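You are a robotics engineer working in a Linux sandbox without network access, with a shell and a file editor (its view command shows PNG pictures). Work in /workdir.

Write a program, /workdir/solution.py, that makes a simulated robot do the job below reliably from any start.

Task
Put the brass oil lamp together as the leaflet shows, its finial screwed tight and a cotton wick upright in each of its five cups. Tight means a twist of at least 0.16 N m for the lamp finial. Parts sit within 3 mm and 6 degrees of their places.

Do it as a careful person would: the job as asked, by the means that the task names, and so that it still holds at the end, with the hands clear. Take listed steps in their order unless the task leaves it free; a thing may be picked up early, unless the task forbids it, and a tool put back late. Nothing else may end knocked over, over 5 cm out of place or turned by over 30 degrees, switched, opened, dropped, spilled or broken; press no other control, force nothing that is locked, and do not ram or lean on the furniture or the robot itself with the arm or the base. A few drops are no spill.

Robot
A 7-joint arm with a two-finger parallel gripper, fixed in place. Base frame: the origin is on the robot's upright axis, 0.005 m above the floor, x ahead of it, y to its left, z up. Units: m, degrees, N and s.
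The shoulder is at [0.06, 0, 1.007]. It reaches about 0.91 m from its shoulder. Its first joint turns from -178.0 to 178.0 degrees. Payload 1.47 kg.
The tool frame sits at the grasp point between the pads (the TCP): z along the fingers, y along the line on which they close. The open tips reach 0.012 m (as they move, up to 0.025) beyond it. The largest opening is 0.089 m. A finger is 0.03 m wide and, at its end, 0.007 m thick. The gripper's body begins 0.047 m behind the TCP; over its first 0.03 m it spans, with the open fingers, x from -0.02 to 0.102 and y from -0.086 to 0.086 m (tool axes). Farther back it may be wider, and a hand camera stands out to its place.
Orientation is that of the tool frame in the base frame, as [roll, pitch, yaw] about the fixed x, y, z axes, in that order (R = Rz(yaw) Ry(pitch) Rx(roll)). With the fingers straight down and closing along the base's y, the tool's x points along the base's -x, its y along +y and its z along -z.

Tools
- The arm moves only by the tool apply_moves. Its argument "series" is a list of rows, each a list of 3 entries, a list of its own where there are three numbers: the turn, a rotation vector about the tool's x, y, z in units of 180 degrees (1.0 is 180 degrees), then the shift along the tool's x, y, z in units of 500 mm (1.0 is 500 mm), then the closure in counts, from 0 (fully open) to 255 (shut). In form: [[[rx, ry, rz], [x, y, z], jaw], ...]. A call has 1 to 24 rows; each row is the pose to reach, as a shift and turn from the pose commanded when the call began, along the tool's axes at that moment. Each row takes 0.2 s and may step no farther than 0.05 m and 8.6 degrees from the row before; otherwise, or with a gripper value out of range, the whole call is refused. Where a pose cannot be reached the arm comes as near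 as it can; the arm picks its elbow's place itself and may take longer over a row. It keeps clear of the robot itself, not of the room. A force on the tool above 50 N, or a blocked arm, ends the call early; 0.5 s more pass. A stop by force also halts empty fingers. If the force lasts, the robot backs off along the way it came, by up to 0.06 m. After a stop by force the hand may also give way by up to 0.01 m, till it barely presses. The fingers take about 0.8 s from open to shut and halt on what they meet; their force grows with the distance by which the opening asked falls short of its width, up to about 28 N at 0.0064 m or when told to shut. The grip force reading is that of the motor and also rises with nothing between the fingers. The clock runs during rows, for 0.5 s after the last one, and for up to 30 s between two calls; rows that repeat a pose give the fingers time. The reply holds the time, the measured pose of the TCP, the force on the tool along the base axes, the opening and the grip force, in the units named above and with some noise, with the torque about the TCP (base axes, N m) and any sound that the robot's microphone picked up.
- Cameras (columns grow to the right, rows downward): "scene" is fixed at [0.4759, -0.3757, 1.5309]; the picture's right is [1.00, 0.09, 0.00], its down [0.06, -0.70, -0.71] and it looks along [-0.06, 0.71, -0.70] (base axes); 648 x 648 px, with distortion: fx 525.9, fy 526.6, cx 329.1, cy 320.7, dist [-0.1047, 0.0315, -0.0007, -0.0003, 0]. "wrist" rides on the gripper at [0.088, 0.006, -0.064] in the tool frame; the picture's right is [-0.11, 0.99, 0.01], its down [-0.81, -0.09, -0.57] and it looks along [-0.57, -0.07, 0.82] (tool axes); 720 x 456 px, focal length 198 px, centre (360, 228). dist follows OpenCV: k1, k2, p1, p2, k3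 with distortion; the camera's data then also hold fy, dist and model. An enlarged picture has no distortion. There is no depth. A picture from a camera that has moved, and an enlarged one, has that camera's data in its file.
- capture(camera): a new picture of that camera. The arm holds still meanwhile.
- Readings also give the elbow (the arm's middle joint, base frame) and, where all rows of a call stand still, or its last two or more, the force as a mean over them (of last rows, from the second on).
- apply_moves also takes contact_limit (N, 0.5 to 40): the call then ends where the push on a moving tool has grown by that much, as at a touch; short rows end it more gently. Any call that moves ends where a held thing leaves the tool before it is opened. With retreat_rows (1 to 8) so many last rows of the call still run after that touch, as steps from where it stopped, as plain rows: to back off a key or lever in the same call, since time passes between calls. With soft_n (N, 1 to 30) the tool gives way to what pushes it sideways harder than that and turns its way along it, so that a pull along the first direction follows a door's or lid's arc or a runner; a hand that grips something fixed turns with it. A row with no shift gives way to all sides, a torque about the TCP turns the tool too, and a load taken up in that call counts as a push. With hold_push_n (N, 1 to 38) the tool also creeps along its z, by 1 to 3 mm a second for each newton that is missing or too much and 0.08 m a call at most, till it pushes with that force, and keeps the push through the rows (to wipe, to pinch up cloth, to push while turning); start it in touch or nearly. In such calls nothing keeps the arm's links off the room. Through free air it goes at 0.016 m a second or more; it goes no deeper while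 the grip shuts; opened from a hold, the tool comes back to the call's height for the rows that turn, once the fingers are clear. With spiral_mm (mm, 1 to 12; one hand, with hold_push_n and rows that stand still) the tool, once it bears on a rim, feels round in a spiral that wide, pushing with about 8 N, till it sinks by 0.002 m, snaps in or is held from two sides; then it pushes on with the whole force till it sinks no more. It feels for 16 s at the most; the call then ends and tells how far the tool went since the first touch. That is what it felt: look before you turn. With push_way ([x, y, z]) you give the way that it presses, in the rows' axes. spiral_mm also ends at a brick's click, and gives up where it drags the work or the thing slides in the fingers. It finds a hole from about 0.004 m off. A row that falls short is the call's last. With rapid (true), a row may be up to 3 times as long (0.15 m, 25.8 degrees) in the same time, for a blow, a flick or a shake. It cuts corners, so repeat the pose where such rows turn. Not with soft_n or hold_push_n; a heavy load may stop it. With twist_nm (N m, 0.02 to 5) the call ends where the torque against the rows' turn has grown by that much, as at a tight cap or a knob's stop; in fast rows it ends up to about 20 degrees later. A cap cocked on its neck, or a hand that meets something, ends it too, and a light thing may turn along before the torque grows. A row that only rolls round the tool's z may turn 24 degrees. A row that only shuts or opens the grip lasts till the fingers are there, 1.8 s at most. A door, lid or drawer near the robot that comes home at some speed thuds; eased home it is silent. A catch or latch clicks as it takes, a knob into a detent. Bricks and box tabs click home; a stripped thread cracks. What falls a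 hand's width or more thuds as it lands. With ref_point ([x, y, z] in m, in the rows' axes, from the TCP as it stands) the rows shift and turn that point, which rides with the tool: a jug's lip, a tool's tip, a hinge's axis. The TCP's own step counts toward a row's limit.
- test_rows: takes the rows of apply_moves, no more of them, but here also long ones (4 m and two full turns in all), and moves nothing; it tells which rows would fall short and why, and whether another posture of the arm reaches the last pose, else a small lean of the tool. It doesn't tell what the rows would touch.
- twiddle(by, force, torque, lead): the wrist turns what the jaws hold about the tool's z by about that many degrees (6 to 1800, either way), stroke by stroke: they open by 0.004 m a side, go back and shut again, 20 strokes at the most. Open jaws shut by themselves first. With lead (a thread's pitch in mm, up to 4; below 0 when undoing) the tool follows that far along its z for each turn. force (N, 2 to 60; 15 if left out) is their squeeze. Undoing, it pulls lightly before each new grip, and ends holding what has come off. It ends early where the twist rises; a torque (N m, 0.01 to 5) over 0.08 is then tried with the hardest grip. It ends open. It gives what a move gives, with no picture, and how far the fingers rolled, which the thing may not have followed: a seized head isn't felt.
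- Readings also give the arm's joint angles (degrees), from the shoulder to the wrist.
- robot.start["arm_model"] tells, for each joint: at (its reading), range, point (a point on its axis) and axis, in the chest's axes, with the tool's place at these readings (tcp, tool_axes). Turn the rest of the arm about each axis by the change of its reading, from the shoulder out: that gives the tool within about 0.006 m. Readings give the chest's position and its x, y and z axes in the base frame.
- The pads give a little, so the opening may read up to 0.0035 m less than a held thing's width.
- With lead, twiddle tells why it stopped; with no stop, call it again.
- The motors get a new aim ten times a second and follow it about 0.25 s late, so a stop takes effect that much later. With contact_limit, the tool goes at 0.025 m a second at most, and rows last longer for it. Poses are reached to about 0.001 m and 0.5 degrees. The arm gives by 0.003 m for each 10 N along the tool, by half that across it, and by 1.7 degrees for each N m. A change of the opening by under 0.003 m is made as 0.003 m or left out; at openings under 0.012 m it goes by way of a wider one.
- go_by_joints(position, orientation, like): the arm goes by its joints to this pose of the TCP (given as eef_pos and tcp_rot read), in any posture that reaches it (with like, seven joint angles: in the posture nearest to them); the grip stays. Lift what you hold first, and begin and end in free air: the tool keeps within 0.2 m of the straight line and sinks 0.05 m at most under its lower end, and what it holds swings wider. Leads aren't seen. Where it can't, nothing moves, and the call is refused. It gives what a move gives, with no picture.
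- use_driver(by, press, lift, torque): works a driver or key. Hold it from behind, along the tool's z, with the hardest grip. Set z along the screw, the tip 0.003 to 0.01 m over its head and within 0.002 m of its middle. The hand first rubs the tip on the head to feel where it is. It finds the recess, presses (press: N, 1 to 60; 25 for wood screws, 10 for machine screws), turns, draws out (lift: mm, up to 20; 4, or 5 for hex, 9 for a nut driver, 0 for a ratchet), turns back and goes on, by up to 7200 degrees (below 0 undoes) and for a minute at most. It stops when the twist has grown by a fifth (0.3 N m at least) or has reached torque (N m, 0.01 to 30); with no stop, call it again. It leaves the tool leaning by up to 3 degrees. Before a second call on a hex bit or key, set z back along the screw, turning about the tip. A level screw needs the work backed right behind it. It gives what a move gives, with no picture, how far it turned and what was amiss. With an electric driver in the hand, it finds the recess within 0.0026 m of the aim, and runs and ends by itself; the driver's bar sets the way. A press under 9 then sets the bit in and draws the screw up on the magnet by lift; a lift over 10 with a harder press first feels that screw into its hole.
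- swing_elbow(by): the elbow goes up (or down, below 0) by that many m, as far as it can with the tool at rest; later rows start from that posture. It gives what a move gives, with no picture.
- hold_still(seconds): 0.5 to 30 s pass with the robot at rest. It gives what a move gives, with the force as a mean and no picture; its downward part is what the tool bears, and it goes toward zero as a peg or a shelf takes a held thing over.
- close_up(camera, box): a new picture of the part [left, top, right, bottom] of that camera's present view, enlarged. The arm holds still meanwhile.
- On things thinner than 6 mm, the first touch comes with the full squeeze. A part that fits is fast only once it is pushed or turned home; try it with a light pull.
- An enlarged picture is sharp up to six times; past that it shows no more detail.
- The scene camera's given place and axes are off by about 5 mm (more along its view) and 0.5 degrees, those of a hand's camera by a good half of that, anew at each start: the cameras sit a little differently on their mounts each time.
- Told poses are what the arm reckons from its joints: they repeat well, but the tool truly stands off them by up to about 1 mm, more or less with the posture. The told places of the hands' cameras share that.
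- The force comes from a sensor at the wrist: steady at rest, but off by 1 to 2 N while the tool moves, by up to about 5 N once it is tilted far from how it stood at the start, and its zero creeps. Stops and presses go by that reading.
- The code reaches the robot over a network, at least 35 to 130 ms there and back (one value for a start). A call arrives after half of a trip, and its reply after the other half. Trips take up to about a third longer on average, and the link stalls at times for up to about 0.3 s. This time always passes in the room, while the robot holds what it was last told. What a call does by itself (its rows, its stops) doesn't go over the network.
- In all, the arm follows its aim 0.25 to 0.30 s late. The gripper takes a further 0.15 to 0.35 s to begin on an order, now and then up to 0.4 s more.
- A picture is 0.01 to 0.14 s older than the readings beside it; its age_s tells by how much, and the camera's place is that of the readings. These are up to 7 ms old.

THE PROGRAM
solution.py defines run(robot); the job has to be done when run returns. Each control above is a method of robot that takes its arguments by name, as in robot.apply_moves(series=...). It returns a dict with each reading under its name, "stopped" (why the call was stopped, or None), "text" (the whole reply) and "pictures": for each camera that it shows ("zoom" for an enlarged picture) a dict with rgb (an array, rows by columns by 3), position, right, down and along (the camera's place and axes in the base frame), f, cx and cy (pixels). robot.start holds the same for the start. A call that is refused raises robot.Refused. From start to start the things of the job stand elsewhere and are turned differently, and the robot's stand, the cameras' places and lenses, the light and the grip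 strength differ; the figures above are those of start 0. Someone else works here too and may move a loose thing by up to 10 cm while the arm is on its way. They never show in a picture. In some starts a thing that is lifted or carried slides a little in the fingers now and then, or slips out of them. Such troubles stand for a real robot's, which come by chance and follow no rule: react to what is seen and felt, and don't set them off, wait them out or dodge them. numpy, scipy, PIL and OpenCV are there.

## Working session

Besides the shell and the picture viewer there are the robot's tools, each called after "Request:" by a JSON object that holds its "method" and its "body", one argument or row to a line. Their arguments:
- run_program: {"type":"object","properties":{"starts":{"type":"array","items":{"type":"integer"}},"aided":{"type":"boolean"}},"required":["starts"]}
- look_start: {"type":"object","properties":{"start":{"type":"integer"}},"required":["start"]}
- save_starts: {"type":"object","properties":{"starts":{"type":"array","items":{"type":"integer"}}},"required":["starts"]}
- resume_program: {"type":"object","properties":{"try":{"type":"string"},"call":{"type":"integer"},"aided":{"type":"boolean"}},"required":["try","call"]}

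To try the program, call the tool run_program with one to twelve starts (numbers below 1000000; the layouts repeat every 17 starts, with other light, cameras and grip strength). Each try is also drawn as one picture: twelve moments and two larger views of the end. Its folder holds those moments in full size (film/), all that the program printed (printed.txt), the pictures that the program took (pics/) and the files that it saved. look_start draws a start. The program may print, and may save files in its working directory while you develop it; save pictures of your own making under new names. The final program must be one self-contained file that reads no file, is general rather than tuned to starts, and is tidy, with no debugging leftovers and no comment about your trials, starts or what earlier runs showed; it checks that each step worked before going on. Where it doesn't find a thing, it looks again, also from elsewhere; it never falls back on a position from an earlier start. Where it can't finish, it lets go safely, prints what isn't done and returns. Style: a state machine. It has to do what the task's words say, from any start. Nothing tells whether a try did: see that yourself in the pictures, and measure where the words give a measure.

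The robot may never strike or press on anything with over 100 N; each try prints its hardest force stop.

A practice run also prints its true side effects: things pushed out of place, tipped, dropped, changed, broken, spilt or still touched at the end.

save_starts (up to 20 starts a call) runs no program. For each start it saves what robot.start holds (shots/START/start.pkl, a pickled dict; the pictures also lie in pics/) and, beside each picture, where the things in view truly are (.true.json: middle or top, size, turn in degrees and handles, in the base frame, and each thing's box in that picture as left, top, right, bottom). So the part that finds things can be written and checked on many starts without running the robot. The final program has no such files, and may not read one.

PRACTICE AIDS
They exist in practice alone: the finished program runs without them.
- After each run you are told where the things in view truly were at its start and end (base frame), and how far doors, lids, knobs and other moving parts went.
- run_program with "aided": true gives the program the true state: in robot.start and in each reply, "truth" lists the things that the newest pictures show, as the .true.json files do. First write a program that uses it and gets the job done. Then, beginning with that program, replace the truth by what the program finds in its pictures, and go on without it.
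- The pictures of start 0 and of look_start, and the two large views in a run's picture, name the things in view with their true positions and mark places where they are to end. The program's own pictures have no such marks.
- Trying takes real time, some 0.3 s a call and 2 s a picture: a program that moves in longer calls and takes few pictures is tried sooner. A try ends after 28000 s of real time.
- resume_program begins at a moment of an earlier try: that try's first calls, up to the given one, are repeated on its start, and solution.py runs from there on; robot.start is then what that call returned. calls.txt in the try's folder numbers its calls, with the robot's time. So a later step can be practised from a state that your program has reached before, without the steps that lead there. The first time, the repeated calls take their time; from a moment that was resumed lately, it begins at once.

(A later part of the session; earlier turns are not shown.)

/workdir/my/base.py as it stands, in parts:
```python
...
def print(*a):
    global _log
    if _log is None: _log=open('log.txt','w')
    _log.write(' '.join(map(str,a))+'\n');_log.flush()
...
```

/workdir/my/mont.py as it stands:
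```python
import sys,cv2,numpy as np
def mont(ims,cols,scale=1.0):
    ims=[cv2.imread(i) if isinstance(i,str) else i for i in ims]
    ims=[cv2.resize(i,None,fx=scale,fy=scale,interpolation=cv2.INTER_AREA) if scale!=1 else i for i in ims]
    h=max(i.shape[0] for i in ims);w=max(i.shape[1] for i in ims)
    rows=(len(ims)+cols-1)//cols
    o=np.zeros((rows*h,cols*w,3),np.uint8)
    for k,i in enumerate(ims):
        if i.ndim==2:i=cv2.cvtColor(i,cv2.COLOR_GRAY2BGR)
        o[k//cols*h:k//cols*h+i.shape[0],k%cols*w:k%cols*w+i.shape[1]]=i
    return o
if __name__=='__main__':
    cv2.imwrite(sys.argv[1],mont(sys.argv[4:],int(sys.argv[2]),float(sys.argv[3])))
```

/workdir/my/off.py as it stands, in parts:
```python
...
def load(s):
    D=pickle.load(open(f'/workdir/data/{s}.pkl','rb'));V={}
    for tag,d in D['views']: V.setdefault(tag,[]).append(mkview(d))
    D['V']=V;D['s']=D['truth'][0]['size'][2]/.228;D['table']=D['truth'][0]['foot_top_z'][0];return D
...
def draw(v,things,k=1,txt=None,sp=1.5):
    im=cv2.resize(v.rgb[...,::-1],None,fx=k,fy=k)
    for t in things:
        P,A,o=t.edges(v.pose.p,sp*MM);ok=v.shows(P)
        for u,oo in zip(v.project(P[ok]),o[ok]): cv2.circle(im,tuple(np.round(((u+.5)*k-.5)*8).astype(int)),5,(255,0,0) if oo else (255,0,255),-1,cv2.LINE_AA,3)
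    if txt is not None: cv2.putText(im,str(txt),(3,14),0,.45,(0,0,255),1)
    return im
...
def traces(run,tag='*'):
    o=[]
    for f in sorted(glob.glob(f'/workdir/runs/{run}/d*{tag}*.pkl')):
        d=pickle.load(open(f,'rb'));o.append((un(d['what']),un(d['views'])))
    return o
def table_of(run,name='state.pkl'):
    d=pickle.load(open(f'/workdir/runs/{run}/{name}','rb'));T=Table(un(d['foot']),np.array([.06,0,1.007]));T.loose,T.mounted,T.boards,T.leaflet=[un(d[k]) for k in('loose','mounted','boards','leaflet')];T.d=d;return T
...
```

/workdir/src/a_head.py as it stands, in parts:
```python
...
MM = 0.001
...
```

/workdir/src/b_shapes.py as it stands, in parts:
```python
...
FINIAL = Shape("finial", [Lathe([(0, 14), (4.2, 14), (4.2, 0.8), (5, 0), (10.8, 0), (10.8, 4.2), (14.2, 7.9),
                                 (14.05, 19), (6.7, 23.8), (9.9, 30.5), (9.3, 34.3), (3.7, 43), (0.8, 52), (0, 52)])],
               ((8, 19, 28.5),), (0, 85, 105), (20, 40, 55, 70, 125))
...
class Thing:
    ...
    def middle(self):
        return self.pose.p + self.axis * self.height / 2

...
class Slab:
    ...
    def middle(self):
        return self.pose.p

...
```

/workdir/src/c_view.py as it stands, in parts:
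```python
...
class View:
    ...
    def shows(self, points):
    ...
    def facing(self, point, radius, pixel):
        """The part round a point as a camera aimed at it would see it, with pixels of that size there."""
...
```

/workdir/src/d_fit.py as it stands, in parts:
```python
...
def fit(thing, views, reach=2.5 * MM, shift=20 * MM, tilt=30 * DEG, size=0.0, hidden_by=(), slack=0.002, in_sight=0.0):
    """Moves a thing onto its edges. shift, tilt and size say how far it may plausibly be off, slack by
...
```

```bash
cd /workdir && cat src/j_skills.py src/k_job.py; cat my/trace.py my/brief.py my/off.py my/build.sh my/ed.py my/show.py
```

```text
# ---------------------------------------------------------------- the hand's work

THREAD_PITCH = 1.25            # mm, that of an M8 rod
TIGHTENING_TWIST = 0.25        # N m


class Fitter:
    """Takes things and puts them where they belong."""

    def __init__(self, mover, table):
        self.mover, self.arm, self.planner, self.table = mover, mover.arm, mover.planner, table

    def close_look(self, thing):
        self.arm.rest()
        return self.arm.photograph(thing.middle, thing.extent + 15 * MM)

    def take(self, errand):
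        """Checks from close by that the thing is still there, grips it and lifts it."""
        arm, grip, site = self.arm, errand.grip, errand.take
        self.mover.travel(self.planner.aloft(site.tool), site.joints)
        arm.set_opening(grip.wide)
        arm.move(site.tool.shifted(UP * 0.07))
        view = self.close_look(site.thing)
        standing = np.sin(site.thing.tilt) < DEG
        seen = fit(site.thing, [view], 5 * MM, shift=(0.01, 0.01, MM), tilt=0 if standing else (0.05, 0.05, 0.3),
                   hidden_by=[other for other in self.table.loose if other is not errand.thing], in_sight=0.3)
        TRACE("seen", [site.thing, seen], [view])
        if seen.support < max(FAINT, 0.5 * site.thing.support):
            self.table.phantoms.append(errand.thing)
            raise Setback(f"the {seen.shape.name} isn't where it was")
        spin = 0 if standing else np.angle(complex(*seen.axis[:2]) / complex(*site.thing.axis[:2])) * np.sin(seen.tilt)
        tool = site.tool.turned(turn(UP * spin), site.thing.middle).shifted(seen.middle - site.thing.middle)
        if not (arm.feel(tool.shifted(UP * 4 * MM), 4) and arm.feel(tool, 4, 0.008)):
            TRACE("touch", ((arm.pose.p - tool.p) * 1000, arm.reading["contact_force"]))
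            if arm.pose.p[2] > tool.p[2] + 2 * MM:
                raise Setback(f"something is in the way of the {seen.shape.name}")
            arm.move(arm.aim.shifted(UP * 0.7 * MM))
        arm.set_opening(0)
        TRACE("shut", (round(1000 * (arm.opening - grip.width), 1), arm.reading["grip_force"], arm.reading["contact_force"]))
        if abs(arm.opening - grip.width) > 3 * MM:
            arm.set_opening(grip.wide)
            raise Setback(f"the fingers missed the {seen.shape.name}")
        held = arm.pose.inverse() @ seen.pose
        held = held.turned(swing(held.R[:, 2], held.R[:, 2] * [1, 0, 1]), arm.pose.into(seen.middle))
        arm.held = seen.at(held.shifted(held.p * [0, -1, 0]))     # the pads centre it
        self.table.loose.remove(errand.thing)
        arm.move(arm.aim.shifted(UP * 0.05), speed=0.08)

    def measure_held(self, views):
        """Finds how the thing sits in the fingers now; it may have slid or swivelled."""
        held, views = self.arm.held, [view.from_tool() for view in views]
        guesses = [held]
        for _ in range(2):
            seen = likeliest(fit(guess, views, 3 * MM, shift=1.5 * MM, tilt=(DEG, 10 * DEG, DEG)) for guess in guesses)
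            TRACE("held", [held, seen], views)
            if seen.support > 0.75 * held.support:
                break
            guesses = [held.at(held.pose.turned(turn([0, swivel, 0]), UP * 0.02).shifted(-slide * self.arm.pose.R[2]))
                       for swivel in np.arange(-30, 31, 15) * DEG for slide in np.arange(0, 13, 4) * MM]
        if seen.support > FAINT:
            self.arm.held = seen

    def vantages(self, above, target):
        """Two poses, one on each side of above, from which the camera sees the most of the lamp round target."""
        arm, cloud = self.arm, self.table.whole_lamp.cloud
        cloud = cloud[np.argsort(norm(cloud - target))[:150]]
        side = unit(above.R[:, 1] * LEVEL)
        for sign in (1, -1):
            tools = [above.shifted(sign * aside * side + back * np.cross(UP, side))
                     for aside in (0.04, 0.07, 0.1) for back in np.arange(-0.09, 0.1, 0.03)]
            shown = [replace(arm.lens, pose=tool @ arm.mount, tool=tool, opening=arm.opening, held=arm.held)
                     .shows(cloud).mean() for tool in tools]
            joints, strain, _ = arm.model.postures(tools, arm.joints)
            away = norm(np.array([tool.p for tool in tools]) - above.p)
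            yield tools[np.argmax(shown - 4 * away - 0.05 * strain - 0.2 * abs(joints - arm.joints).max(1))]

    def take_aim(self, site, target):
        """Goes over the lamp and measures it and the held thing in the same pictures. Returns the pose in
        which the thing stands upright on target."""
        arm, views = self.arm, []
        above = self.planner.aloft(site.tool, arm.held)
        self.mover.travel(above, site.joints)
        for tool in list(self.vantages(above, target)):
            arm.move(tool)
            arm.rest()
            views.append(arm.photograph([*ring(target - UP * 0.015, 0.025), *arm.pose.out(arm.held.cloud[::20])], 0.015))
        lamp = fit(self.table.whole_lamp, views, 3 * MM, tilt=0)
        TRACE("aim", [self.table.foot, lamp], views)
        if lamp.support < FAINT or norm(lamp.pose.p - self.table.foot.pose.p) > 6 * MM:
            raise Setback("the lamp isn't where it was")
        self.measure_held(views)
        arm.move(above)
        return self.aligned(site, target + lamp.pose.p - self.table.foot.pose.p)

    def aligned(self, site, place):
        """The pose near the site's in which the held thing lies as it should there, with its base at place."""
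        carried, across = site.tool @ self.arm.held.pose, site.tool.R[:, 1]
        swivel = turn_vector(swing(carried.R[:, 2], site.thing.axis)) @ across
        return site.tool.turned(turn(swivel * across), carried.p).shifted(place - carried.p)

    def lower(self, depth, force, speed, free):
        """Feels down by that depth and gives way to what rubs from the side; free is the force on the
        tool in free air. Returns how far short it stays."""
        arm = self.arm
        goal = arm.aim.shifted(-UP * depth)
        for _ in range(10):
            before = arm.pose.p[2]
            if arm.feel(goal, force, speed):
                return 0.0
            push = arm.rest() - free
            short = arm.pose.p[2] - goal.p[2]
            TRACE("stop", (round(depth * 1000, 1), round(short * 1000, 1), push))
            if short < 0.35 * min(depth, 0.01) or (norm(push[:2]) < 0.4 and before - arm.pose.p[2] < MM):
                break
            goal = goal.shifted(0.6 * MM * unit(push * LEVEL) * (norm(push[:2]) > 0.4))
            arm.move(goal.at_height(arm.pose.p[2] + 0.5 * MM))
        return short

    def hover(self, tool, height):
        """Stops so high over a pose; returns the force on the tool there."""
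        self.arm.move(tool.shifted(UP * (height + 0.02)))
        self.arm.move(tool.shifted(UP * height), speed=0.05)
        TRACE("sag", ((self.arm.pose.p - self.arm.aim.p) * 1000, turn_vector(self.arm.aim.R.T @ self.arm.pose.R) / DEG))
        return self.arm.rest()

    def let_go(self, grip):
        self.arm.held = None
        self.arm.set_opening(grip.loose)
        self.arm.move(self.arm.aim.shifted(UP * 0.04), speed=0.06)

    def thread(self, errand):
        """Slides the held part down the rod to its seat."""
        tip = self.table.foot.top
        tool = self.take_aim(errand.leave, tip)
        free = self.hover(tool, 4 * MM)
        seat = tool.p[2] - (tip[2] - errand.leave.thing.pose.p[2])
        for level, speed in ((tool.p[2] - 10 * MM, 0.008), (seat + 4 * MM, 0.025), (seat - 3 * MM, 0.006)):
            if self.lower(self.arm.aim.p[2] - level, 5, speed, free) > 7 * MM:
                self.arm.move(self.arm.aim.at_height(tool.p[2] + 0.01), speed=0.03)
                raise Setback(f"the {errand.thing.shape.name} doesn't go down the rod")
        self.let_go(errand.grip)

    def perch(self, errand):
        """Sets the held finial on the rod's tip."""
        tool = self.take_aim(errand.leave, self.table.foot.top)
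        self.lower(12 * MM, 4, 0.005, self.hover(tool, 4 * MM))
        TRACE("perch", (tool.p[2] - self.arm.pose.p[2]) * 1000)
        if tool.p[2] - self.arm.pose.p[2] < 1.5 * MM:
            raise Setback("the finial doesn't go onto the rod")
        self.let_go(errand.grip)

    def plant(self, errand):
        """Stands the held wick in its cup."""
        tool = self.take_aim(errand.leave, errand.leave.thing.pose.p)
        if self.lower(12 * MM, 3, 0.008, self.hover(tool, 12 * MM)) > 3 * MM:
            raise Setback("the wick doesn't go into its cup")
        self.let_go(errand.grip)

    def put_down(self, grip, site):
        """Lays the held thing on the table or a board."""
        self.mover.travel(self.planner.aloft(site.tool, self.arm.held), site.joints)
        self.measure_held([self.close_look(self.arm.held.at(self.arm.pose @ self.arm.held.pose))])
        tool = self.aligned(site, site.thing.pose.p)
        self.hover(tool, 0.06)
        if self.arm.feel(tool.shifted(UP * 4 * MM), 4):
            self.arm.feel(tool.shifted(-UP * 2 * MM), 3, 0.006)
        self.let_go(grip)

    def stroke(self, site, shift):
        """Rolls or slides a thing along under the shut fingertips."""
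        arm = self.arm
        self.mover.travel(self.planner.aloft(site.tool), site.joints)
        arm.set_opening(0)
        self.hover(site.tool, 0.04)
        if not arm.feel(site.tool.shifted(UP * 5 * MM), 4) or arm.feel(site.tool.shifted(-UP * 6 * MM), 3, 0.005):
            raise Setback(f"the {site.thing.shape.name} isn't where it was")
        TRACE("stroke", ((arm.pose.p - site.tool.p) * 1000, shift * 1000, arm.rest()), [arm.wide_view()])
        arm.move(arm.aim.shifted(-UP * MM))
        TRACE("pressed", arm.rest())
        arm.feel(arm.aim.shifted(shift), 12, 0.015)
        TRACE("stroked", (arm.reading["stopped"], arm.rest()), [arm.wide_view()])
        arm.move(arm.aim.shifted(UP * 0.02), speed=0.02)

    def tighten(self, finial):
        """Screws the finial down from above; returns whether the twist rose to what was asked."""
        arm, views = self.arm, []
        width = 2 * finial.radius

        def over(finial, azimuth):
            return Pose(finial.pose.p + UP * (3 * MM + fingertip(width)),
                        tool_axes(arm.model.bearing(finial.middle) + azimuth, 0))

        self.mover.travel(self.planner.aloft(over(finial, 85 * DEG)))
        arm.set_opening(width + 22 * MM)
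        for azimuth in (85 * DEG, 0):
            arm.move(over(finial, azimuth).shifted(UP * 0.04))
            views.append(self.close_look(finial))
        finial = fit(finial, views, tilt=3 * DEG)
        TRACE("finial", finial, views)
        if finial.support < FAINT or not arm.feel(over(finial, 0), 5):
            raise Setback("the finial isn't on the rod")
        for _ in range(5):
            reply = arm.call("twiddle", by=1800, force=15, torque=TIGHTENING_TWIST, lead=THREAD_PITCH)
            TRACE("twiddle", (reply["stopped"], reply["text"][:200], arm.pose.p * 1000))
            arm.aim = arm.pose
            if reply["stopped"]:
                break
        arm.set_opening(width + 22 * MM)
        return "torque asked" in (reply["stopped"] or "")


# ---------------------------------------------------------------- the job

MOST_ATTEMPTS = 12             # detours and setbacks for one part


class Job:
    """The state machine. Each state is a method that returns the next state, or None at the end."""

    def __init__(self, robot):
        self.arm = Arm(robot)
        self.table = Table(Thing(FOOT, Pose(UP * ROUGH_TABLE_HEIGHT), 1.0), self.arm.model.shoulder)
        self.mover = Mover(self.arm, self.table)
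        self.planner = self.mover.planner
        self.scout, self.fitter = Scout(self.mover, self.table), Fitter(self.mover, self.table)
        self.order = list(PARTS)   # as the leaflet has them, once it is read
        self.errand = None
        self.last_seen = None      # where a part was left or lost
        self.deliveries = 0        # of the part in the hand
        self.twist_reached = False
        self.attempts = Counter()

    @property
    def remaining(self):
        return self.order[len(self.table.mounted):]

    @property
    def finial_loose(self):
        below, top = ([None] + self.table.stack)[-2:]
        return top.shape is FINIAL and not (self.twist_reached and top.pose.p[2] < below.top[2] + 2 * MM)

    def run(self):
        state = self.get_bearings
        while state:
            TRACE("STATE", (state.__name__, self.arm.reading["time"]))
            try:
                state = state()
            except (Setback, ValueError, cv2.error) as setback:
                print(f"Setback: {setback}.")
                TRACE("SETBACK", setback)
                state = self.once_more(self.recover)

    def once_more(self, state):
        self.attempts[len(self.remaining)] += 1
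        return state if self.attempts[len(self.remaining)] < MOST_ATTEMPTS else self.finish

    def get_bearings(self):
        self.scout.measure_foot()
        self.order[:len(STEM)] = self.scout.read_leaflet()
        return self.search

    def search(self):
        shape, last_seen, self.last_seen = self.remaining[0], self.last_seen, None
        self.scout.search(shape, last_seen)
        if all(thing.shape is not shape for thing in self.table.loose):
            self.table.phantoms.clear()
            raise Setback(f"the {shape.name} isn't to be seen")
        return self.choose

    def choose(self):
        """Plans how to bring the next part to the lamp, or else to where it is easier to take."""
        TRACE("store", self)
        self.errand = None
        if self.finial_loose:
            return self.tighten
        if not self.remaining:
            return self.finish
        things = [thing for thing in self.table.loose if thing.shape is self.remaining[0]]
        if not things or self.last_seen is not None:
            return self.search
        for thing in sorted(things, key=lambda thing: -thing.tilt):
            for goals, sill in self.goals(thing):
                self.errand = self.planner.plan(thing, goals, self.arm.joints, sill)
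                if self.errand:
                    TRACE("errand", self.errand)
                    return self.take
        return self.work_free

    def goals(self, thing):
        """Where a thing may go, the best first, each with the height over its base that the pads must keep."""
        table = self.table
        if thing.shape is WICK:
            empty = [cup for cup in table.cups if all(norm(other.pose.p - cup) > 0.02 for other in table.lamp)]
            for fall in (1.5 * MM, 3.5 * MM, 5 * MM):
                yield ([thing.at(Pose(cup + UP * fall)) for cup in empty],
                       (CUP_RIM - CUP_FLOOR) * table.scale - fall - 0.5 * MM)
        else:
            yield [thing.at(table.seat)], -0.02 if thing.shape is FINIAL else 0.0
        for tilt in (0, thing.shape.lying * DEG) if table.boards else ():
            yield [thing.resting(place, tilt, self.arm.model.bearing(place) + side * 100 * DEG)
                   for place in table.free_places(thing) for side in (1, -1)], 0.0

    def work_free(self):
        """Moves a part that can't be gripped away from what is next to it."""
        for thing in self.table.loose:
            stroke = thing.shape is self.remaining[0] and self.planner.stroke(thing, self.arm.joints)
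            if stroke:
                self.last_seen = thing.middle
                self.fitter.stroke(*stroke)
                return self.once_more(self.search)
        raise Setback(f"the {self.remaining[0].name} can't be gripped")

    def take(self):
        self.fitter.take(self.errand)
        self.deliveries = 0
        to_lamp = norm((self.errand.leave.thing.middle - self.table.foot.middle) * LEVEL) < self.table.foot.radius
        return self.deliver if to_lamp else self.set_aside

    def deliver(self):
        self.deliveries += 1
        skills = {WICK: self.fitter.plant, FINIAL: self.fitter.perch}
        skills.get(self.errand.thing.shape, self.fitter.thread)(self.errand)
        return self.inspect

    def set_aside(self):
        self.fitter.put_down(self.errand.grip, self.errand.leave)
        self.last_seen = self.errand.leave.thing.middle
        return self.once_more(self.inspect)

    def tighten(self):
        self.twist_reached = self.fitter.tighten(self.table.stack[-1])
        return self.once_more(self.inspect)

    def inspect(self):
        self.scout.review_lamp(self.order)
        return self.choose

    def recover(self):
        """Backs off after a setback. A part in the hand gets a second try and then goes back where it was."""
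        arm, errand, place = self.arm, self.errand, self.arm.pose.p
        if self.table.leaflet is None:
            return self.get_bearings
        if errand:
            self.planner.shunned.append(min(errand.take.tool, errand.leave.tool, key=lambda tool: norm((tool.p - place)[:2])))
            if arm.held and arm.opening > errand.grip.width / 2:
                if self.deliveries == 1:
                    return self.deliver
                self.errand = replace(errand, leave=errand.take)
                return self.set_aside
            arm.held, self.errand = None, None
            arm.set_opening(max(arm.opening, errand.grip.loose))
        self.last_seen = place
        return self.inspect

    def finish(self):
        try:
            if self.arm.held:
                self.fitter.put_down(self.errand.grip, self.errand.take)
            self.mover.rise()
            self.arm.move(self.arm.aim.shifted(UP * 0.08))
        except Setback as setback:
            print(f"While withdrawing: {setback}.")
        undone = [f"the {shape.name} isn't in its place" for shape in self.remaining]
        undone += ["the finial isn't tight"] * self.finial_loose
        print("Not done: " + "; ".join(undone) + "." if undone else "The lamp is put together.")


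def run(robot):
    Job(robot).run()
import pickle,time
LOG=open('log.txt','w');NP=[0];T0=time.time()
np.set_printoptions(precision=2,suppress=True,linewidth=200)
def log(*a): print(*[round(float(x),3) if isinstance(x,(float,np.floating)) else x for x in a],file=LOG,flush=True)
def pk(t):
    if isinstance(t,Thing): return ('T',t.shape.name,t.pose.p,t.pose.R,t.scale,t.support)
    if isinstance(t,Slab): return ('S',t.pose.p,t.pose.R,t.half,t.ruling,t.pale,t.support)
    if isinstance(t,View): return dict(png=cv2.imencode('.png',t.rgb)[1],pose=(t.pose.p,t.pose.R),focal=t.focal,centre=t.centre,tool=(t.tool.p,t.tool.R),opening=t.opening,held=pk(t.held),valid=None if t.valid is None else cv2.imencode('.png',t.valid)[1])
    if isinstance(t,list): return [pk(x) for x in t]
    return t
def desc(t):
    if isinstance(t,Thing): return f'{t.shape.name}@{(t.middle*1000).round(1)} tilt {t.tilt/DEG:.1f} s {t.scale:.3f} sup {t.support:.2f}'
    if isinstance(t,Slab): return f'slab@{(t.middle*1000).round(1)} {(t.half*1000).round(1)} sup {t.support:.2f}'
    if isinstance(t,list): return ' | '.join(str(desc(x)) for x in t)
    return t
def TRACE(tag,what=None,views=()):
    if not isinstance(tag,str): return
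    if tag=='store': return store(what.table,what.arm,f'state{len(what.table.mounted)}.pkl')
    if tag=='errand':
        e=what;a=e.grip.held.axis;what=f'{desc(e.thing)} lean {np.degrees(np.arctan2(a[0],-a[2])):.0f} at {e.grip.held.pose.p*1000} w {e.grip.width*1000:.1f} cost {e.grip.cost:.1f} {e.take.cost:.1f} {e.leave.cost:.1f} to {e.leave.thing.pose.p*1000} {np.degrees(e.take.joints).round()} {np.degrees(e.leave.joints).round()}'
    if tag=='SETBACK' and not isinstance(what,Setback):
        import traceback;traceback.print_exc()
    if tag=='icons': what=np.diag(what)*1000
    if views:
        NP[0]+=1;pickle.dump(dict(tag=tag,what=pk(what),views=pk(list(views))),open(f'd{NP[0]:03d}_{tag}.pkl','wb'))
    log(f'[{time.time()-T0:.0f}s]',NP[0] if views else '',tag,desc(what[-1] if tag=='lamp' else what))
def store(T,arm,name='state.pkl'):
    pickle.dump(dict(err=(arm.mount_error.p,arm.mount_error.R),foot=pk(T.foot),loose=pk(T.loose),mounted=pk(T.mounted),boards=pk(T.boards),leaflet=pk(T.leaflet),truth=arm.robot.start.get('truth')),open(name,'wb'))
import sys,re,glob
def dz(l):
    m=re.findall(r'@\[([^\]]*)\] tilt ([\d.]+) s [\d.]+ sup ([\d.]+)',l)
    a,b=[[float(x) for x in k[0].split()] for k in m[:2]];return '('+','.join(f'{y-x:.1f}' for x,y in zip(a,b))+f') {float(m[1][1])-float(m[0][1]):.0f}d {m[1][2][1:]}'
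for r in sys.argv[1:]:
    print('\n##',r,end='')
    for l in open(f'{r}/log.txt'):
        w=l.split();k=w[2] if w[1].isdigit() else w[1];rest=re.sub(r' +',' ',re.sub(r'np.float64|array|[()]','',l.split(k,1)[1].strip()))
        if k=='errand': print('\n'+rest.split('@')[0][:6],re.search(r'tilt \d+',rest)[0][5:],re.search(r'lean \S+',rest)[0][5:],end=': ')
        elif k in('seen','aim','held'): print(k+w[1],dz(l),end=' | ')
        elif k=='shut': print('shut',rest.split(',')[0],end=' | ')
        elif k=='lamp': print('lamp',rest[-3:],end=' | ')
        elif k=='twiddle': print('tw',rest[:9],end=' | ')
        elif k in('STATE','sag','loose','foot','pano','leaflet','leafwide','icons','confirm','missing'): pass
        else: print(k+(w[1] if w[1].isdigit() else ''),rest[:150],end=' | ')
import sys,os,glob,pickle,time
sys.path.insert(0,'/workdir/my')
from mont import mont
for _f in sorted(glob.glob('/workdir/src/*.py')): exec(compile(open(_f).read(),_f,'exec'))
np.set_printoptions(precision=2,suppress=True,linewidth=170)
def mkview(d): return View(cv2.imdecode(d['png'],1),Pose(*d['pose']),d['focal'],d['centre'],tool=Pose(*d['tool']),opening=d['opening'])
def load(s):
    D=pickle.load(open(f'/workdir/data/{s}.pkl','rb'));V={}
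    for tag,d in D['views']: V.setdefault(tag,[]).append(mkview(d))
    D['V']=V;D['s']=D['truth'][0]['size'][2]/.228;D['table']=D['truth'][0]['foot_top_z'][0];return D
def shape_of(n):
    for k,s in (('foot',FOOT),('bell',BELL),('wide',WIDE),('vase',VASE),('narrow',NARROW),('neck',NECK),('dish',DISH),('finial',FINIAL),('cotton',WICK)):
        if k in n: return s
def true_thing(t,s):
    sh=shape_of(t['name']);R=turn(UP*t['yaw']*DEG)@turn([0,-t['tilt']*DEG,0])
    if sh is DISH:
        R=R@turn(UP*90*DEG);return Thing(sh,Pose(np.array(t['centre'])-R[:,2]*sh.height*s/2-R[:,0]*.0054*s,R),s)
    return Thing(sh,Pose(np.array(t['centre'])-R[:,2]*sh.height*s/2,R),s)
def draw(v,things,k=1,txt=None,sp=1.5):
    im=cv2.resize(v.rgb[...,::-1],None,fx=k,fy=k)
    for t in things:
        P,A,o=t.edges(v.pose.p,sp*MM);ok=v.shows(P)
        for u,oo in zip(v.project(P[ok]),o[ok]): cv2.circle(im,tuple(np.round(((u+.5)*k-.5)*8).astype(int)),5,(255,0,0) if oo else (255,0,255),-1,cv2.LINE_AA,3)
    if txt is not None: cv2.putText(im,str(txt),(3,14),0,.45,(0,0,255),1)
    return im
SH={x.name:x for x in STEM+(DISH,FINIAL,WICK,FOOT)}
SH['lamp']=FOOT
def un(t):
    if isinstance(t,list): return [un(x) for x in t]
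    if isinstance(t,dict): return replace(mkview(t),held=un(t.get('held')),valid=None if t.get('valid') is None else cv2.imdecode(t['valid'],0))
    if isinstance(t,tuple) and isinstance(t[0],str) and t[0]=='T': return Thing(SH[t[1]],Pose(t[2],t[3]),t[4],t[5])
    if isinstance(t,tuple) and isinstance(t[0],str) and t[0]=='S': return Slab(Pose(t[1],t[2]),*t[3:])
    return t
def traces(run,tag='*'):
    o=[]
    for f in sorted(glob.glob(f'/workdir/runs/{run}/d*{tag}*.pkl')):
        d=pickle.load(open(f,'rb'));o.append((un(d['what']),un(d['views'])))
    return o
def table_of(run,name='state.pkl'):
    d=pickle.load(open(f'/workdir/runs/{run}/{name}','rb'));T=Table(un(d['foot']),np.array([.06,0,1.007]));T.loose,T.mounted,T.boards,T.leaflet=[un(d[k]) for k in('loose','mounted','boards','leaflet')];T.d=d;return T
def TRACE(*a): pass
#!/bin/bash
cd /workdir; cat src/*.py my/trace.py "$@" > solution.py; python3 -m pyflakes solution.py 2>/dev/null | head; python3 -c "compile(open('/workdir/solution.py').read(),'s','exec')"
def sub(f,a,b):
    f='/workdir/src/'+f;s=open(f).read();assert s.count(a)==1,(f,s.count(a),a);open(f,'w').write(s.replace(a,b))
def between(f,a,b,new):
    f='/workdir/src/'+f;s=open(f).read();i=s.index(a);j=s.index(b,i+1) if b else len(s);open(f,'w').write(s[:i]+new+s[j:])
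exec(open('/workdir/my/off.py').read())
ims=[]
for a in sys.argv[1:]:
    r,n=a.split(':');f=glob.glob(f'/workdir/runs/{r}/d{int(n):03d}_*.pkl')[0];d=pickle.load(open(f,'rb'));w=un(d['what']);V=un(d['views'])
    if d['tag']=='held': V=[v.from_tool() for v in V]
    w=w[:-1] if d['tag']=='lamp' else w[-1:] if isinstance(w,list) else [w] if isinstance(w,(Thing,Slab)) else []
    for v in V:
        im=draw(v,w,min(720/v.size[0],456/v.size[1]),f'{a} {d["tag"]}');c=np.zeros((456,720,3),np.uint8);c[:im.shape[0],:im.shape[1]]=im[:456,:720];ims.append(c)
if len(ims)%2: ims.append(0*ims[0])
cv2.imwrite('/tmp/a.jpg',np.vstack([np.hstack(ims[i:i+2]) for i in range(0,len(ims),2)]))
```

```bash
cd /workdir && python3 my/brief.py runs/028_start4 | cut -c1-420 | head -14; echo; ls runs/028_start4 | grep -v '^d[0-9]' ; ls runs/028_start4/film; grep -n "loose" runs/028_start4/log.txt | head -2 | cut -c1-1500; grep -n errand runs/028_start4/log.txt | head -8 | cut -c1-330
```

```text
## runs/028_start4
bell 0 -50: seen10 (-0.2,-0.4,0.5) 0d .89 | shut -0.0 | aim11 (-0.1,-0.3,-0.1) 0d .88 | held12 (-0.5,-0.0,0.2) 0d .90 | stop 7.0, 3.2, [ 0.11, -0.02, -0.05] | stop 7.0, 3.3, [ 0.1 , -0.04, 0.05] | lamp .74 | 
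wide c 0 -50: seen14 (-0.2,-0.1,0.4) 0d .95 | shut -0.1 | aim15 (-0.1,0.1,0.1) 0d .80 | held16 (-0.4,-0.0,-0.1) 0d .73 | stop 7.0, 2.9, [-0.01, -0.1 , 1.74] | stop 7.0, 2.9, [-0.23, -0.19, 1.64] | lamp .71 | 
vase 0 -50: seen18 (0.0,-0.4,0.7) 0d .86 | shut -0.1 | aim19 (0.0,0.1,0.3) 0d .78 | held20 (-0.4,-0.1,0.4) 0d .91 | stop 7.0, 2.6, [-0.05, 0.05, -0.05] | stop 7.0, 2.9, [-0.05, 0. , -0.15] | lamp .71 | 
narrow 0 -40: seen22 (0.0,0.0,0.4) 0d .97 | shut -0.4 | aim23 (-0.2,0.2,0.4) 0d .84 | held24 (-0.2,0.0,0.1) -0d .77 | stop 7.0, 2.4, [0.05, 0.11, 1. ] | lamp .71 | 
neck 0 -50: seen26 (-0.1,-0.2,0.8) 0d .89 | shut -0.3 | aim27 (0.2,-0.2,0.1) 0d .75 | held28 (-0.2,-0.1,0.2) 0d .83 | stop 7.0, 2.8, [-0.18, -0.28, 1.01] | stop 7.0, 2.8, [-0.19, -0.21, 1. ] | lamp .73 | 
oil di 0 0: seen30 (0.1,0.2,0.8) 0d .70 | shut 0.0 | aim31 (-0.2,0.1,-0.5) 0d .69 | held32 (0.2,-0.1,-0.4) -0d .66 | stop 7.0, 4.0, [-0.01, 0.1 , 0.12] | stop 7.0, 4.2, [-0.12, 0.18, 0.07] | lamp .61 | 
finial 90 70: seen34 (1.5,0.7,0.1) -0d .10 | SETBACK the finial isn't where it was | lamp .71 | SETBACK the finial isn't to be seen | lamp .71 | SETBACK the finial isn't where it was | lamp .70 | 
finial 60 -30: seen51 (-2.1,0.5,0.0) 0d .11 | SETBACK the finial isn't where it was | lamp .71 | SETBACK the finial isn't to be seen | lamp .71 | SETBACK the finial isn't to be seen | lamp .71 | 
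finial 67 80: seen72 (-2.2,-0.2,0.0) 0d .15 | SETBACK the finial isn't where it was | lamp .71 | SETBACK the finial isn't to be seen | lamp .70 | SETBACK the finial isn't to be seen | lamp .70 | 
finial 66 -60: seen99 (1.3,-2.1,0.0) 0d .10 | SETBACK the finial isn't where it was | lamp .71 | SETBACK the finial isn't to be seen | lamp .71 | SETBACK the finial isn't to be seen | 

calls.txt
film
film.png
log.txt
pics
printed.txt
solution.py
state0.pkl
state1.pkl
state2.pkl
state3.pkl
state4.pkl
state5.pkl
state6.pkl
00_0s.png
01_46s.png
02_107s.png
03_169s.png
04_263s.png
05_412s.png
06_604s.png
07_797s.png
08_1009s.png
09_1271s.png
10_1572s.png
11_1863s.png
13:[174s]  loose finial@[309.8 273.3 760.5] tilt 90.3 s 0.943 sup 0.70 | neck@[391.2 422.4 761.4] tilt 0.0 s 0.943 sup 0.77 | wick@[ 443.6 -110.   761. ] tilt 0.0 s 0.943 sup 0.77 | oil dish@[ 475.4 -181.2  764.3] tilt 0.0 s 0.943 sup 0.72 | narrow collar@[617.3 355.7 754.4] tilt 0.0 s 0.943 sup 0.87 | vase@[401.4 364.1 773.2] tilt 0.0 s 0.943 sup 0.83 | bell@[495.  417.6 763.3] tilt 0.0 s 0.943 sup 0.86 | wick@[247.8 -91.1 742.7] tilt 90.3 s 0.943 sup 0.57 | wick@[ 283.7 -160.5  761. ] tilt 0.0 s 0.943 sup 0.85 | wick@[ 371.7 -255.2  761. ] tilt 0.0 s 0.943 sup 0.82 | wick@[ 334.8 -276.9  761. ] tilt 0.0 s 0.943 sup 0.84 | wide collar@[464.7 261.7 754.4] tilt 0.0 s 0.943 sup 0.81
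124:[937s]  loose wick@[247.6 -91.2 742.8] tilt 89.6 s 0.943 sup 0.51 | wick@[ 442.8 -109.8  752.5] tilt 0.0 s 0.943 sup 0.80 | wick@[ 283.9 -160.6  761. ] tilt 0.0 s 0.943 sup 0.84 | wick@[ 334.8 -276.8  761. ] tilt 0.0 s 0.943 sup 0.85 | wick@[ 371.7 -255.   761. ] tilt 0.0 s 0.943 sup 0.82
16:[175s]  errand bell@[495.  417.6 763.3] tilt 0.0 s 0.943 sup 0.86 lean -50 at [17.25  0.   23.37] w 52.8 cost 2.4 1.0 0.9 to [458.64   6.59 764.07] [ 62.  36.   0.  64. -47.  98. -70.] [ 10.  28.   0.  72. -14. 128. -18.]
31:[257s]  errand wide collar@[464.7 261.7 754.4] tilt 0.0 s 0.943 sup 0.81 lean -50 at [17.42  0.   23.78] w 49.0 cost 1.7 0.6 0.9 to [458.8    6.62 796.14] [ 11.   8.   0. 103.  46.  90.  60.] [-25.  -1.  -0. 113.  41.  97.  50.]
46:[330s]  errand vase@[401.4 364.1 773.2] tilt 0.0 s 0.943 sup 0.83 lean -50 at [47.4   0.   51.17] w 21.7 cost 1.6 0.4 1.2 to [458.67   6.41 810.28] [ 27.  27.   0.  71.  39. 113.  54.] [-25.  -2.  -0. 109.  41. 101.  54.]
61:[404s]  errand narrow collar@[617.3 355.7 754.4] tilt 0.0 s 0.943 sup 0.87 lean -40 at [16.55  0.   26.32] w 34.0 cost 1.7 0.6 1.3 to [458.61   6.69 862.16] [ 46.  30.   0.  72. -41.  75. -90.] [ 23. -17.   0. 129. -41.  77. -72.]
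75:[482s]  errand neck@[391.2 422.4 761.4] tilt 0.0 s 0.943 sup 0.77 lean -50 at [16.84  0.   26.43] w 26.4 cost 1.1 0.5 1.1 to [458.61   6.69 876.31] [ 71.  38.   0.  60. -40. 114. -58.] [ 25.   7.   0. 104. -36. 105. -48.]
90:[569s]  errand oil dish@[ 475.4 -181.2  764.3] tilt 0.0 s 0.943 sup 0.72 lean 0 at [ 0.    0.   45.52] w 18.9 cost 0.9 0.4 1.1 to [458.95   6.33 904.6 ] [-23.  -5.  -0. 108.   0.  78.  -4.] [  1. -16.   0. 118.   0.  78. -60.]
105:[642s]  errand finial@[309.8 273.3 760.5] tilt 90.3 s 0.943 sup 0.70 lean 70 at [-21.97  -0.    26.67] w 26.9 cost 1.9 2.7 2.0 to [458.7    6.62 938.56] [  67.  -30.    0.  136.  -32.   71. -144.] [ 43.   4.   0. 136. 104. -76. -42.]
155:[1206s]  errand finial@[234.5 151.5 756.3] tilt 60.2 s 0.943 sup 0.38 lean -30 at [ 2.37 -0.   30.84] w 26.9 cost 1.2 4.0 1.4 to [459.01   6.56 938.56] [ 76. -25.   0. 133. 148. -76. -96.] [ 19.  -8.   0. 114. -27.  88. -64.]
```

```bash
cd /workdir && python3 - <<'E'
import cv2,numpy as np,glob
fs=sorted(glob.glob('runs/028_start4/film/*.png'))
ims=[cv2.imread(f) for f in fs];print(ims[0].shape)
sel=[ims[i] for i in (3,4,5,6,7,8)]
cv2.imwrite('/tmp/a.jpg',np.vstack([np.hstack(sel[:3]),np.hstack(sel[3:])]))
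E
ls runs/028_start4/pics | wc -l; ls runs/028_start4/pics | head; sed -n 1,5p runs/028_start4/calls.txt | cut -c1-300
```

```text
(400, 640, 3)
3474
000_scene.json
000_scene.png
000_wrist.json
000_wrist.png
001_scene.json
001_scene.png
005_zoom.json
005_zoom.png
006_zoom.json
006_zoom.png
1 0.1 s capture
2 1.6 s apply_moves
3 3.8 s go_by_joints
4 4.8 s hold_still
5 4.9 s close_up
```

View /tmp/a.jpg

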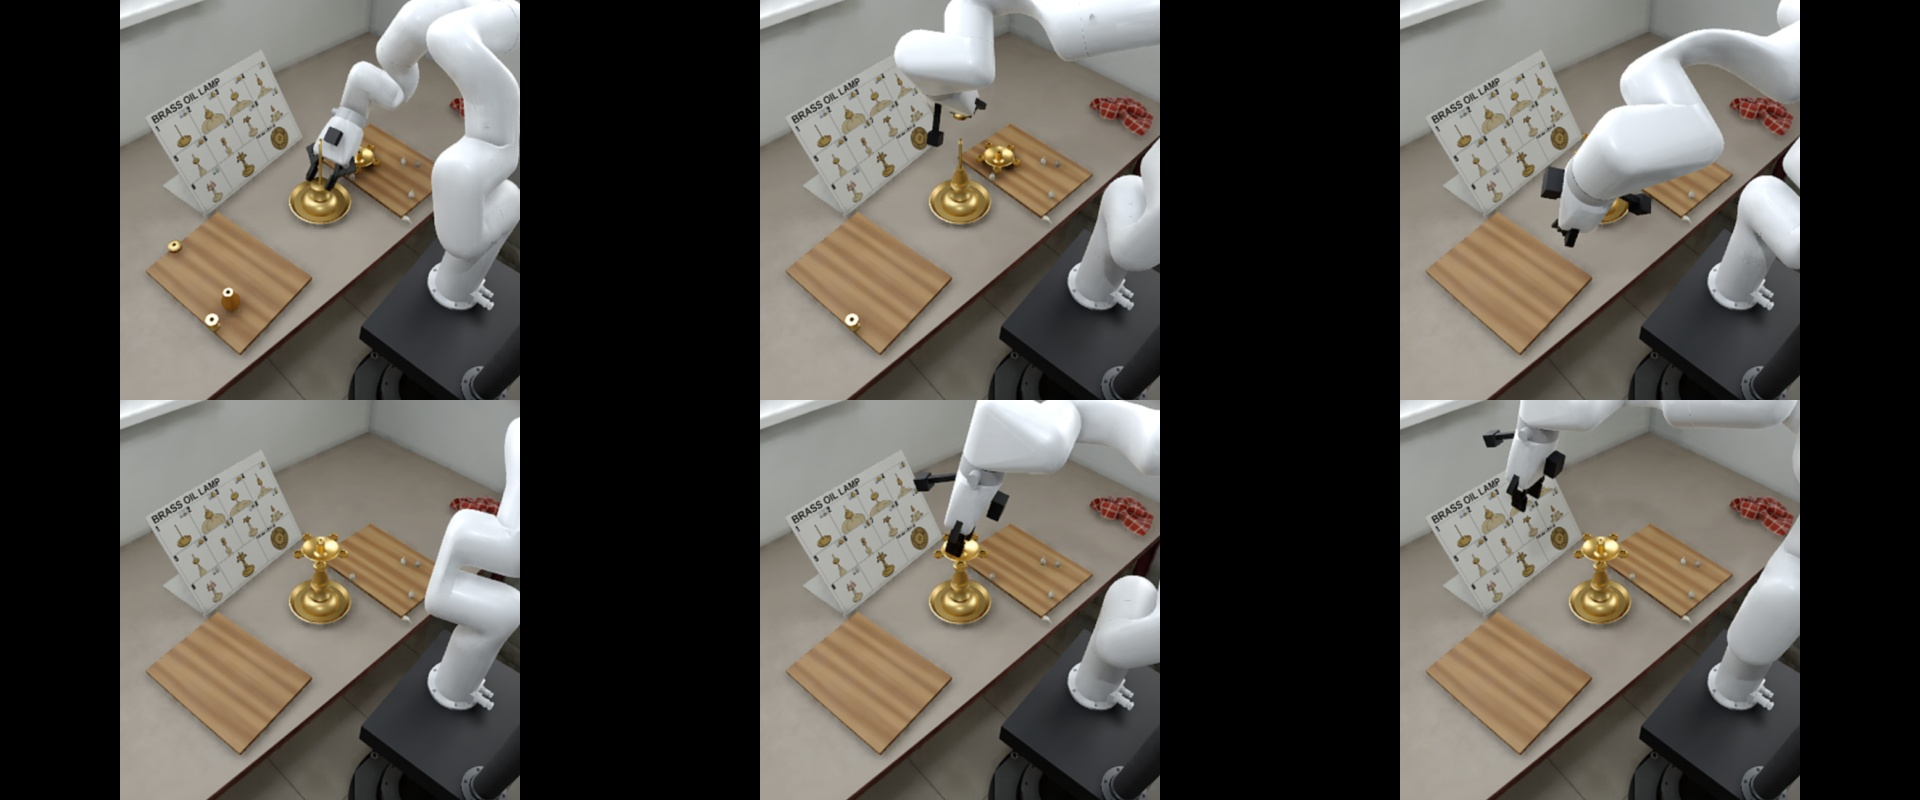

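```bash
cd /workdir && python3 - <<'E'
import cv2,numpy as np,glob
fs=sorted(glob.glob('runs/028_start4/film/*.png'))
ims=[cv2.resize(cv2.imread(f)[100:400,120:420],None,fx=2,fy=2,interpolation=cv2.INTER_CUBIC) for f in fs[:3]]
cv2.imwrite('/tmp/a.jpg',np.hstack(ims))
E
grep -v close_up runs/028_start4/calls.txt | sed -n 1,50p | tr '\n' ';'; sed -n 1,22p runs/028_start4/log.txt | cut -c1-160; python3 - <<'E'
import json,glob
for f in glob.glob('/workdir/shots/4/pics/*scene*.true.json')+glob.glob('/workdir/shots/4/*scene*.true.json'):
    d=json.load(open(f));d=d if isinstance(d,list) else d.get('things',d)
    for t in d:
        if 'finial' in t['name']: print(t)
E
```

```text
1 0.1 s capture;2 1.6 s apply_moves;3 3.8 s go_by_joints;4 4.8 s hold_still;7 8.5 s go_by_joints;8 9.6 s hold_still;11 12.9 s go_by_joints;12 14.0 s hold_still;15 17.6 s go_by_joints;16 18.7 s hold_still;19 20.9 s go_by_joints;20 22.3 s go_by_joints;21 23.4 s hold_still;24 27.5 s go_by_joints;25 28.6 s hold_still;26 28.6 s capture;31 32.1 s go_by_joints;32 33.1 s hold_still;33 33.2 s capture;34 34.8 s go_by_joints;35 35.9 s hold_still;48 38.8 s go_by_joints;49 39.9 s hold_still;62 45.7 s go_by_joints;63 46.8 s hold_still;76 49.7 s go_by_joints;77 50.8 s hold_still;90 70.3 s go_by_joints;91 72.3 s apply_moves;92 74.3 s apply_moves;93 75.3 s hold_still;95 78.9 s apply_moves;96 80.1 s apply_moves;97 82.0 s apply_moves;98 83.5 s apply_moves;99 85.5 s apply_moves;100 89.2 s apply_moves;101 90.4 s apply_moves;102 91.4 s hold_still;104 92.9 s apply_moves;105 93.9 s hold_still;107 95.4 s apply_moves;108 96.6 s apply_moves;109 98.0 s apply_moves;110 99.0 s hold_still;111 101.4 s apply_moves;112 106.8 s apply_moves;113 109.6 s apply_moves;114 111.5 s apply_moves;115 112.6 s hold_still;[0s]  STATE ('get_bearings',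 0.0)
[7s] 1 foot foot@[458.7  12.3 848.8] tilt 0.2 s 0.914 sup 0.80
[13s] 2 foot foot@[460.4  12.3 849.4] tilt 0.3 s 0.923 sup 0.77
[18s] 3 foot foot@[459.4  -1.  849.1] tilt 0.4 s 0.915 sup 0.83
[23s] 4 foot foot@[458.5   1.7 847.4] tilt 0.3 s 0.919 sup 0.84
[29s] 5 foot foot@[458.1   7.1 847.5] tilt 0.3 s 0.926 sup 0.82
[35s] 6 leafwide slab@[733.4  43.7 863.2] [201.6 144.4] sup 0.66
[37s] 7 leaflet slab@[733.5  43.9 863.1] [201.4 144. ] sup 0.88
[38s]  icons [1.92 3.63 0.53 1.56 4.33]
[38s]  STATE ('search', 28.6)
[64s] 8 pano (array([ 0.41, -0.22,  0.74]), 0.3)
[90s] 9 pano (array([0.47, 0.32, 0.74]), 0.3)
[174s]  loose finial@[309.8 273.3 760.5] tilt 90.3 s 0.943 sup 0.70 | neck@[391.2 422.4 761.4] tilt 0.0 s 0.943 sup 0.77 | wick@[ 443.6 -110.   761. ] tilt 0.0 
[174s]  missing 
[174s]  STATE ('choose', 50.8)
[175s]  errand bell@[495.  417.6 763.3] tilt 0.0 s 0.943 sup 0.86 lean -50 at [17.25  0.   23.37] w 52.8 cost 2.4 1.0 0.9 to [458.64   6.59 764.07] [ 62.  36.  
[175s]  STATE ('take', 50.8)
[190s] 10 seen bell@[495.  417.6 763.3] tilt 0.0 s 0.943 sup 0.86 | bell@[494.8 417.2 763.8] tilt 0.0 s 0.943 sup 0.89
[197s]  shut (np.float64(-0.0), 27.4, [0.1, 0.0, 0.1])
[199s]  STATE ('deliver', 83.5)
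[213s] 11 aim foot@[458.6   6.6 842.8] tilt 0.0 s 0.943 sup 0.80 | lamp@[458.5   6.3 842.7] tilt 0.0 s 0.943 sup 0.88
[214s] 12 held bell@[ 5.3  0.  12.6] tilt 129.8 s 0.943 sup 0.89 | bell@[ 4.8 -0.  12.8] tilt 130.0 s 0.943 sup 0.90
{'name': 'lamp finial', 'centre': [0.309, 0.273, 0.762], 'size': [0.027, 0.027, 0.049], 'yaw': -145.0, 'tilt': 90, 'foot_top_z': [0.748, 0.775], 'box': [257, 473, 296, 494]}
```

View /tmp/a.jpg

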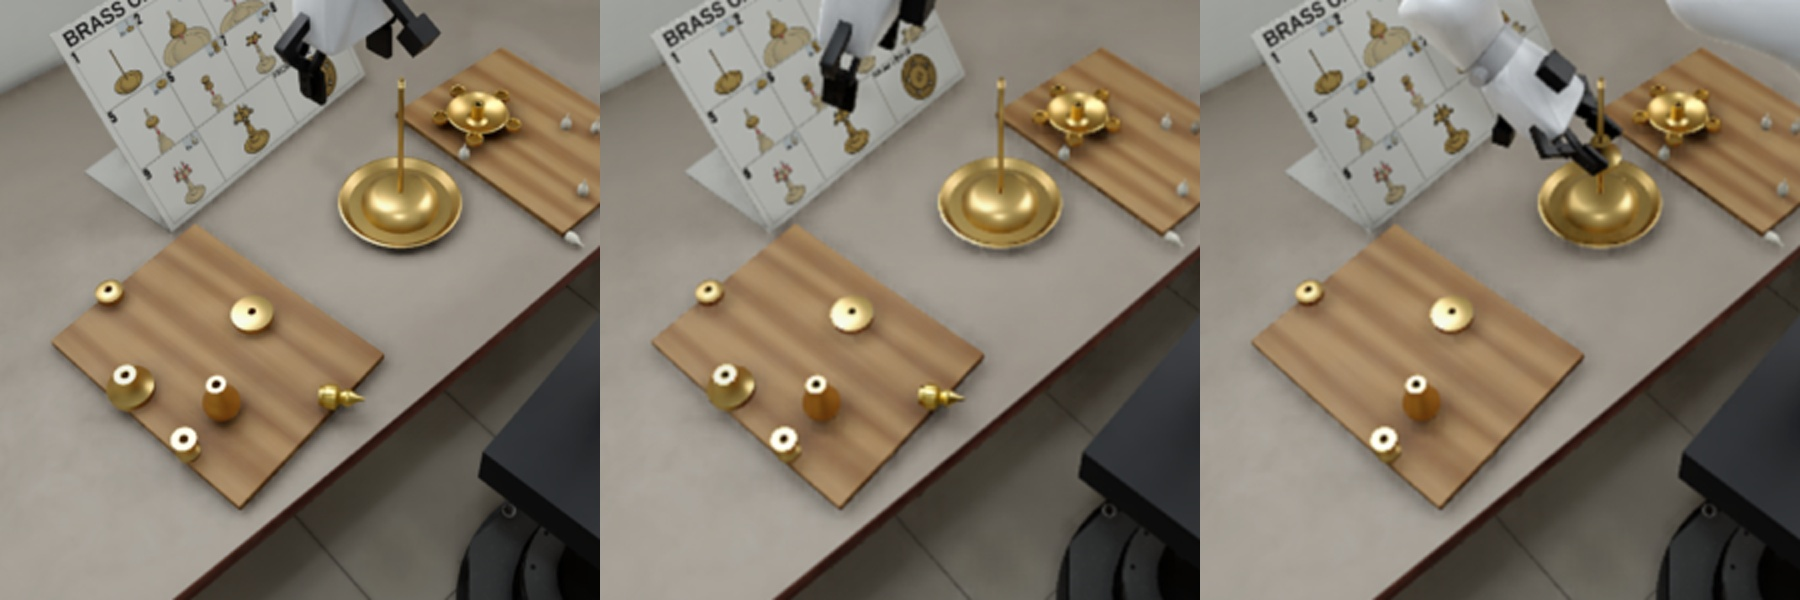

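```bash
cd /workdir && ls runs/028_start4/pics | grep -v zoom | grep png | head -30 | tr '\n' ' '; ls runs/; grep -rl "thud" runs/028_start4/*.txt; cat > /tmp/t.py <<'E'
exec(open('/workdir/my/off.py').read())
T=table_of('028_start4','state0.pkl');f=[t for t in T.loose if t.shape is FINIAL][0]
ims=[]
for w,V in traces('028_start4','pano')[1:2]:
    for v in V:
        g=fit(f,[v],shift=(0.01,0.01,1e-4));print(g.middle*1000,g.axis,g.support)
        ims.append(draw(v.facing(f.middle,0.06,0.25*MM),[]))
for w,V in traces('028_start4','0_seen')[:1]+traces('028_start4','1_aim')[:1]:
    for v in V: print(v.shows(f.middle[None]))
cv2.imwrite('/tmp/a.jpg',np.hstack(ims))
E
python3 /tmp/t.py
```

```text
000_scene.png 000_wrist.png 001_scene.png 030_wrist.png 038_wrist.png 002_start0
003_start0
004_start0
005_start3
006_start0
006_start1
006_start10
006_start11
006_start2
006_start3
006_start4
006_start5
006_start6
006_start7
006_start8
006_start9
007_start12
007_start13
007_start14
007_start15
007_start16
007_start17
008_start1
009_start1
010_start1
011_start1
012_start1
013_start1
014_start1
015_start1
016_start1
017_start1
018_start1
019_start1
020_start1
021_start1
022_start1
023_start0
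023_start1
023_start2
023_start3
023_start4
023_start5
024_start23
024_start25
025_start20
025_start22
025_start23
025_start24
025_start25
025_start26
025_start31
025_start32
025_start36
026_start0
026_start3
026_start6
026_start7
027_start0
027_start3
027_start6
027_start7
028_start1
028_start11
028_start13
028_start2
028_start3
028_start4
028_start5
028_start9
[308.96 273.24 760.53] [-0.81 -0.58 -0.02] 0.6310048530126755
[309.21 272.82 760.53] [-0.81 -0.59 -0.  ] 0.6195985998737452
[False]
[False]
[False]
```

View /tmp/a.jpg

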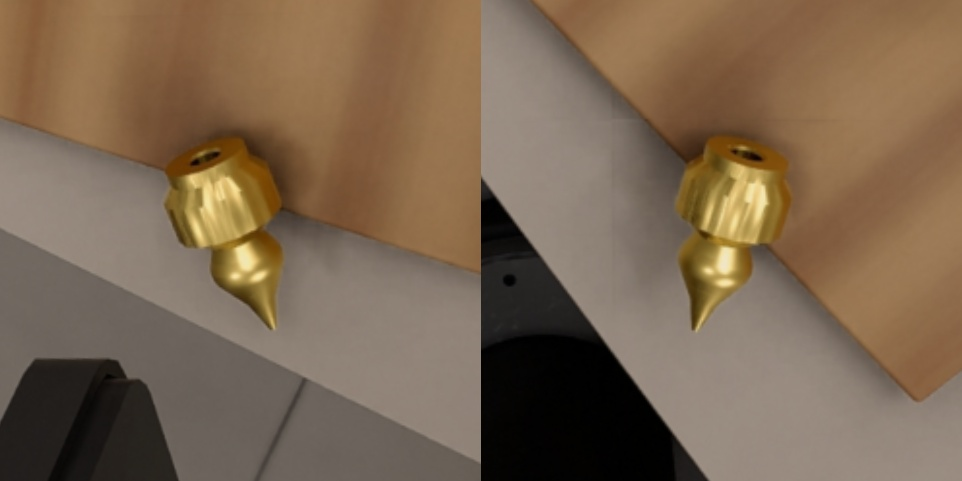

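```bash
cd /workdir && cat > solution.py <<'E'
def run(robot):
    last={}
    for k in range(40):
        r=robot.capture(camera="scene")
        for t in r["truth"]:
            s=(tuple(t["centre"]),t.get("tilt"),t.get("yaw"))
            if t["name"] in last and last[t["name"]]!=s and ('finial' in t['name'] or 'cotton' in t['name']): print(r.get("time"),t["name"],last[t["name"]],'->',s)
            last[t["name"]]=s
        r=robot.hold_still(seconds=5 if k<24 else 30)
        if 'thud' in r['text']: print(r['text'])
E
```

```text
(no output)
```

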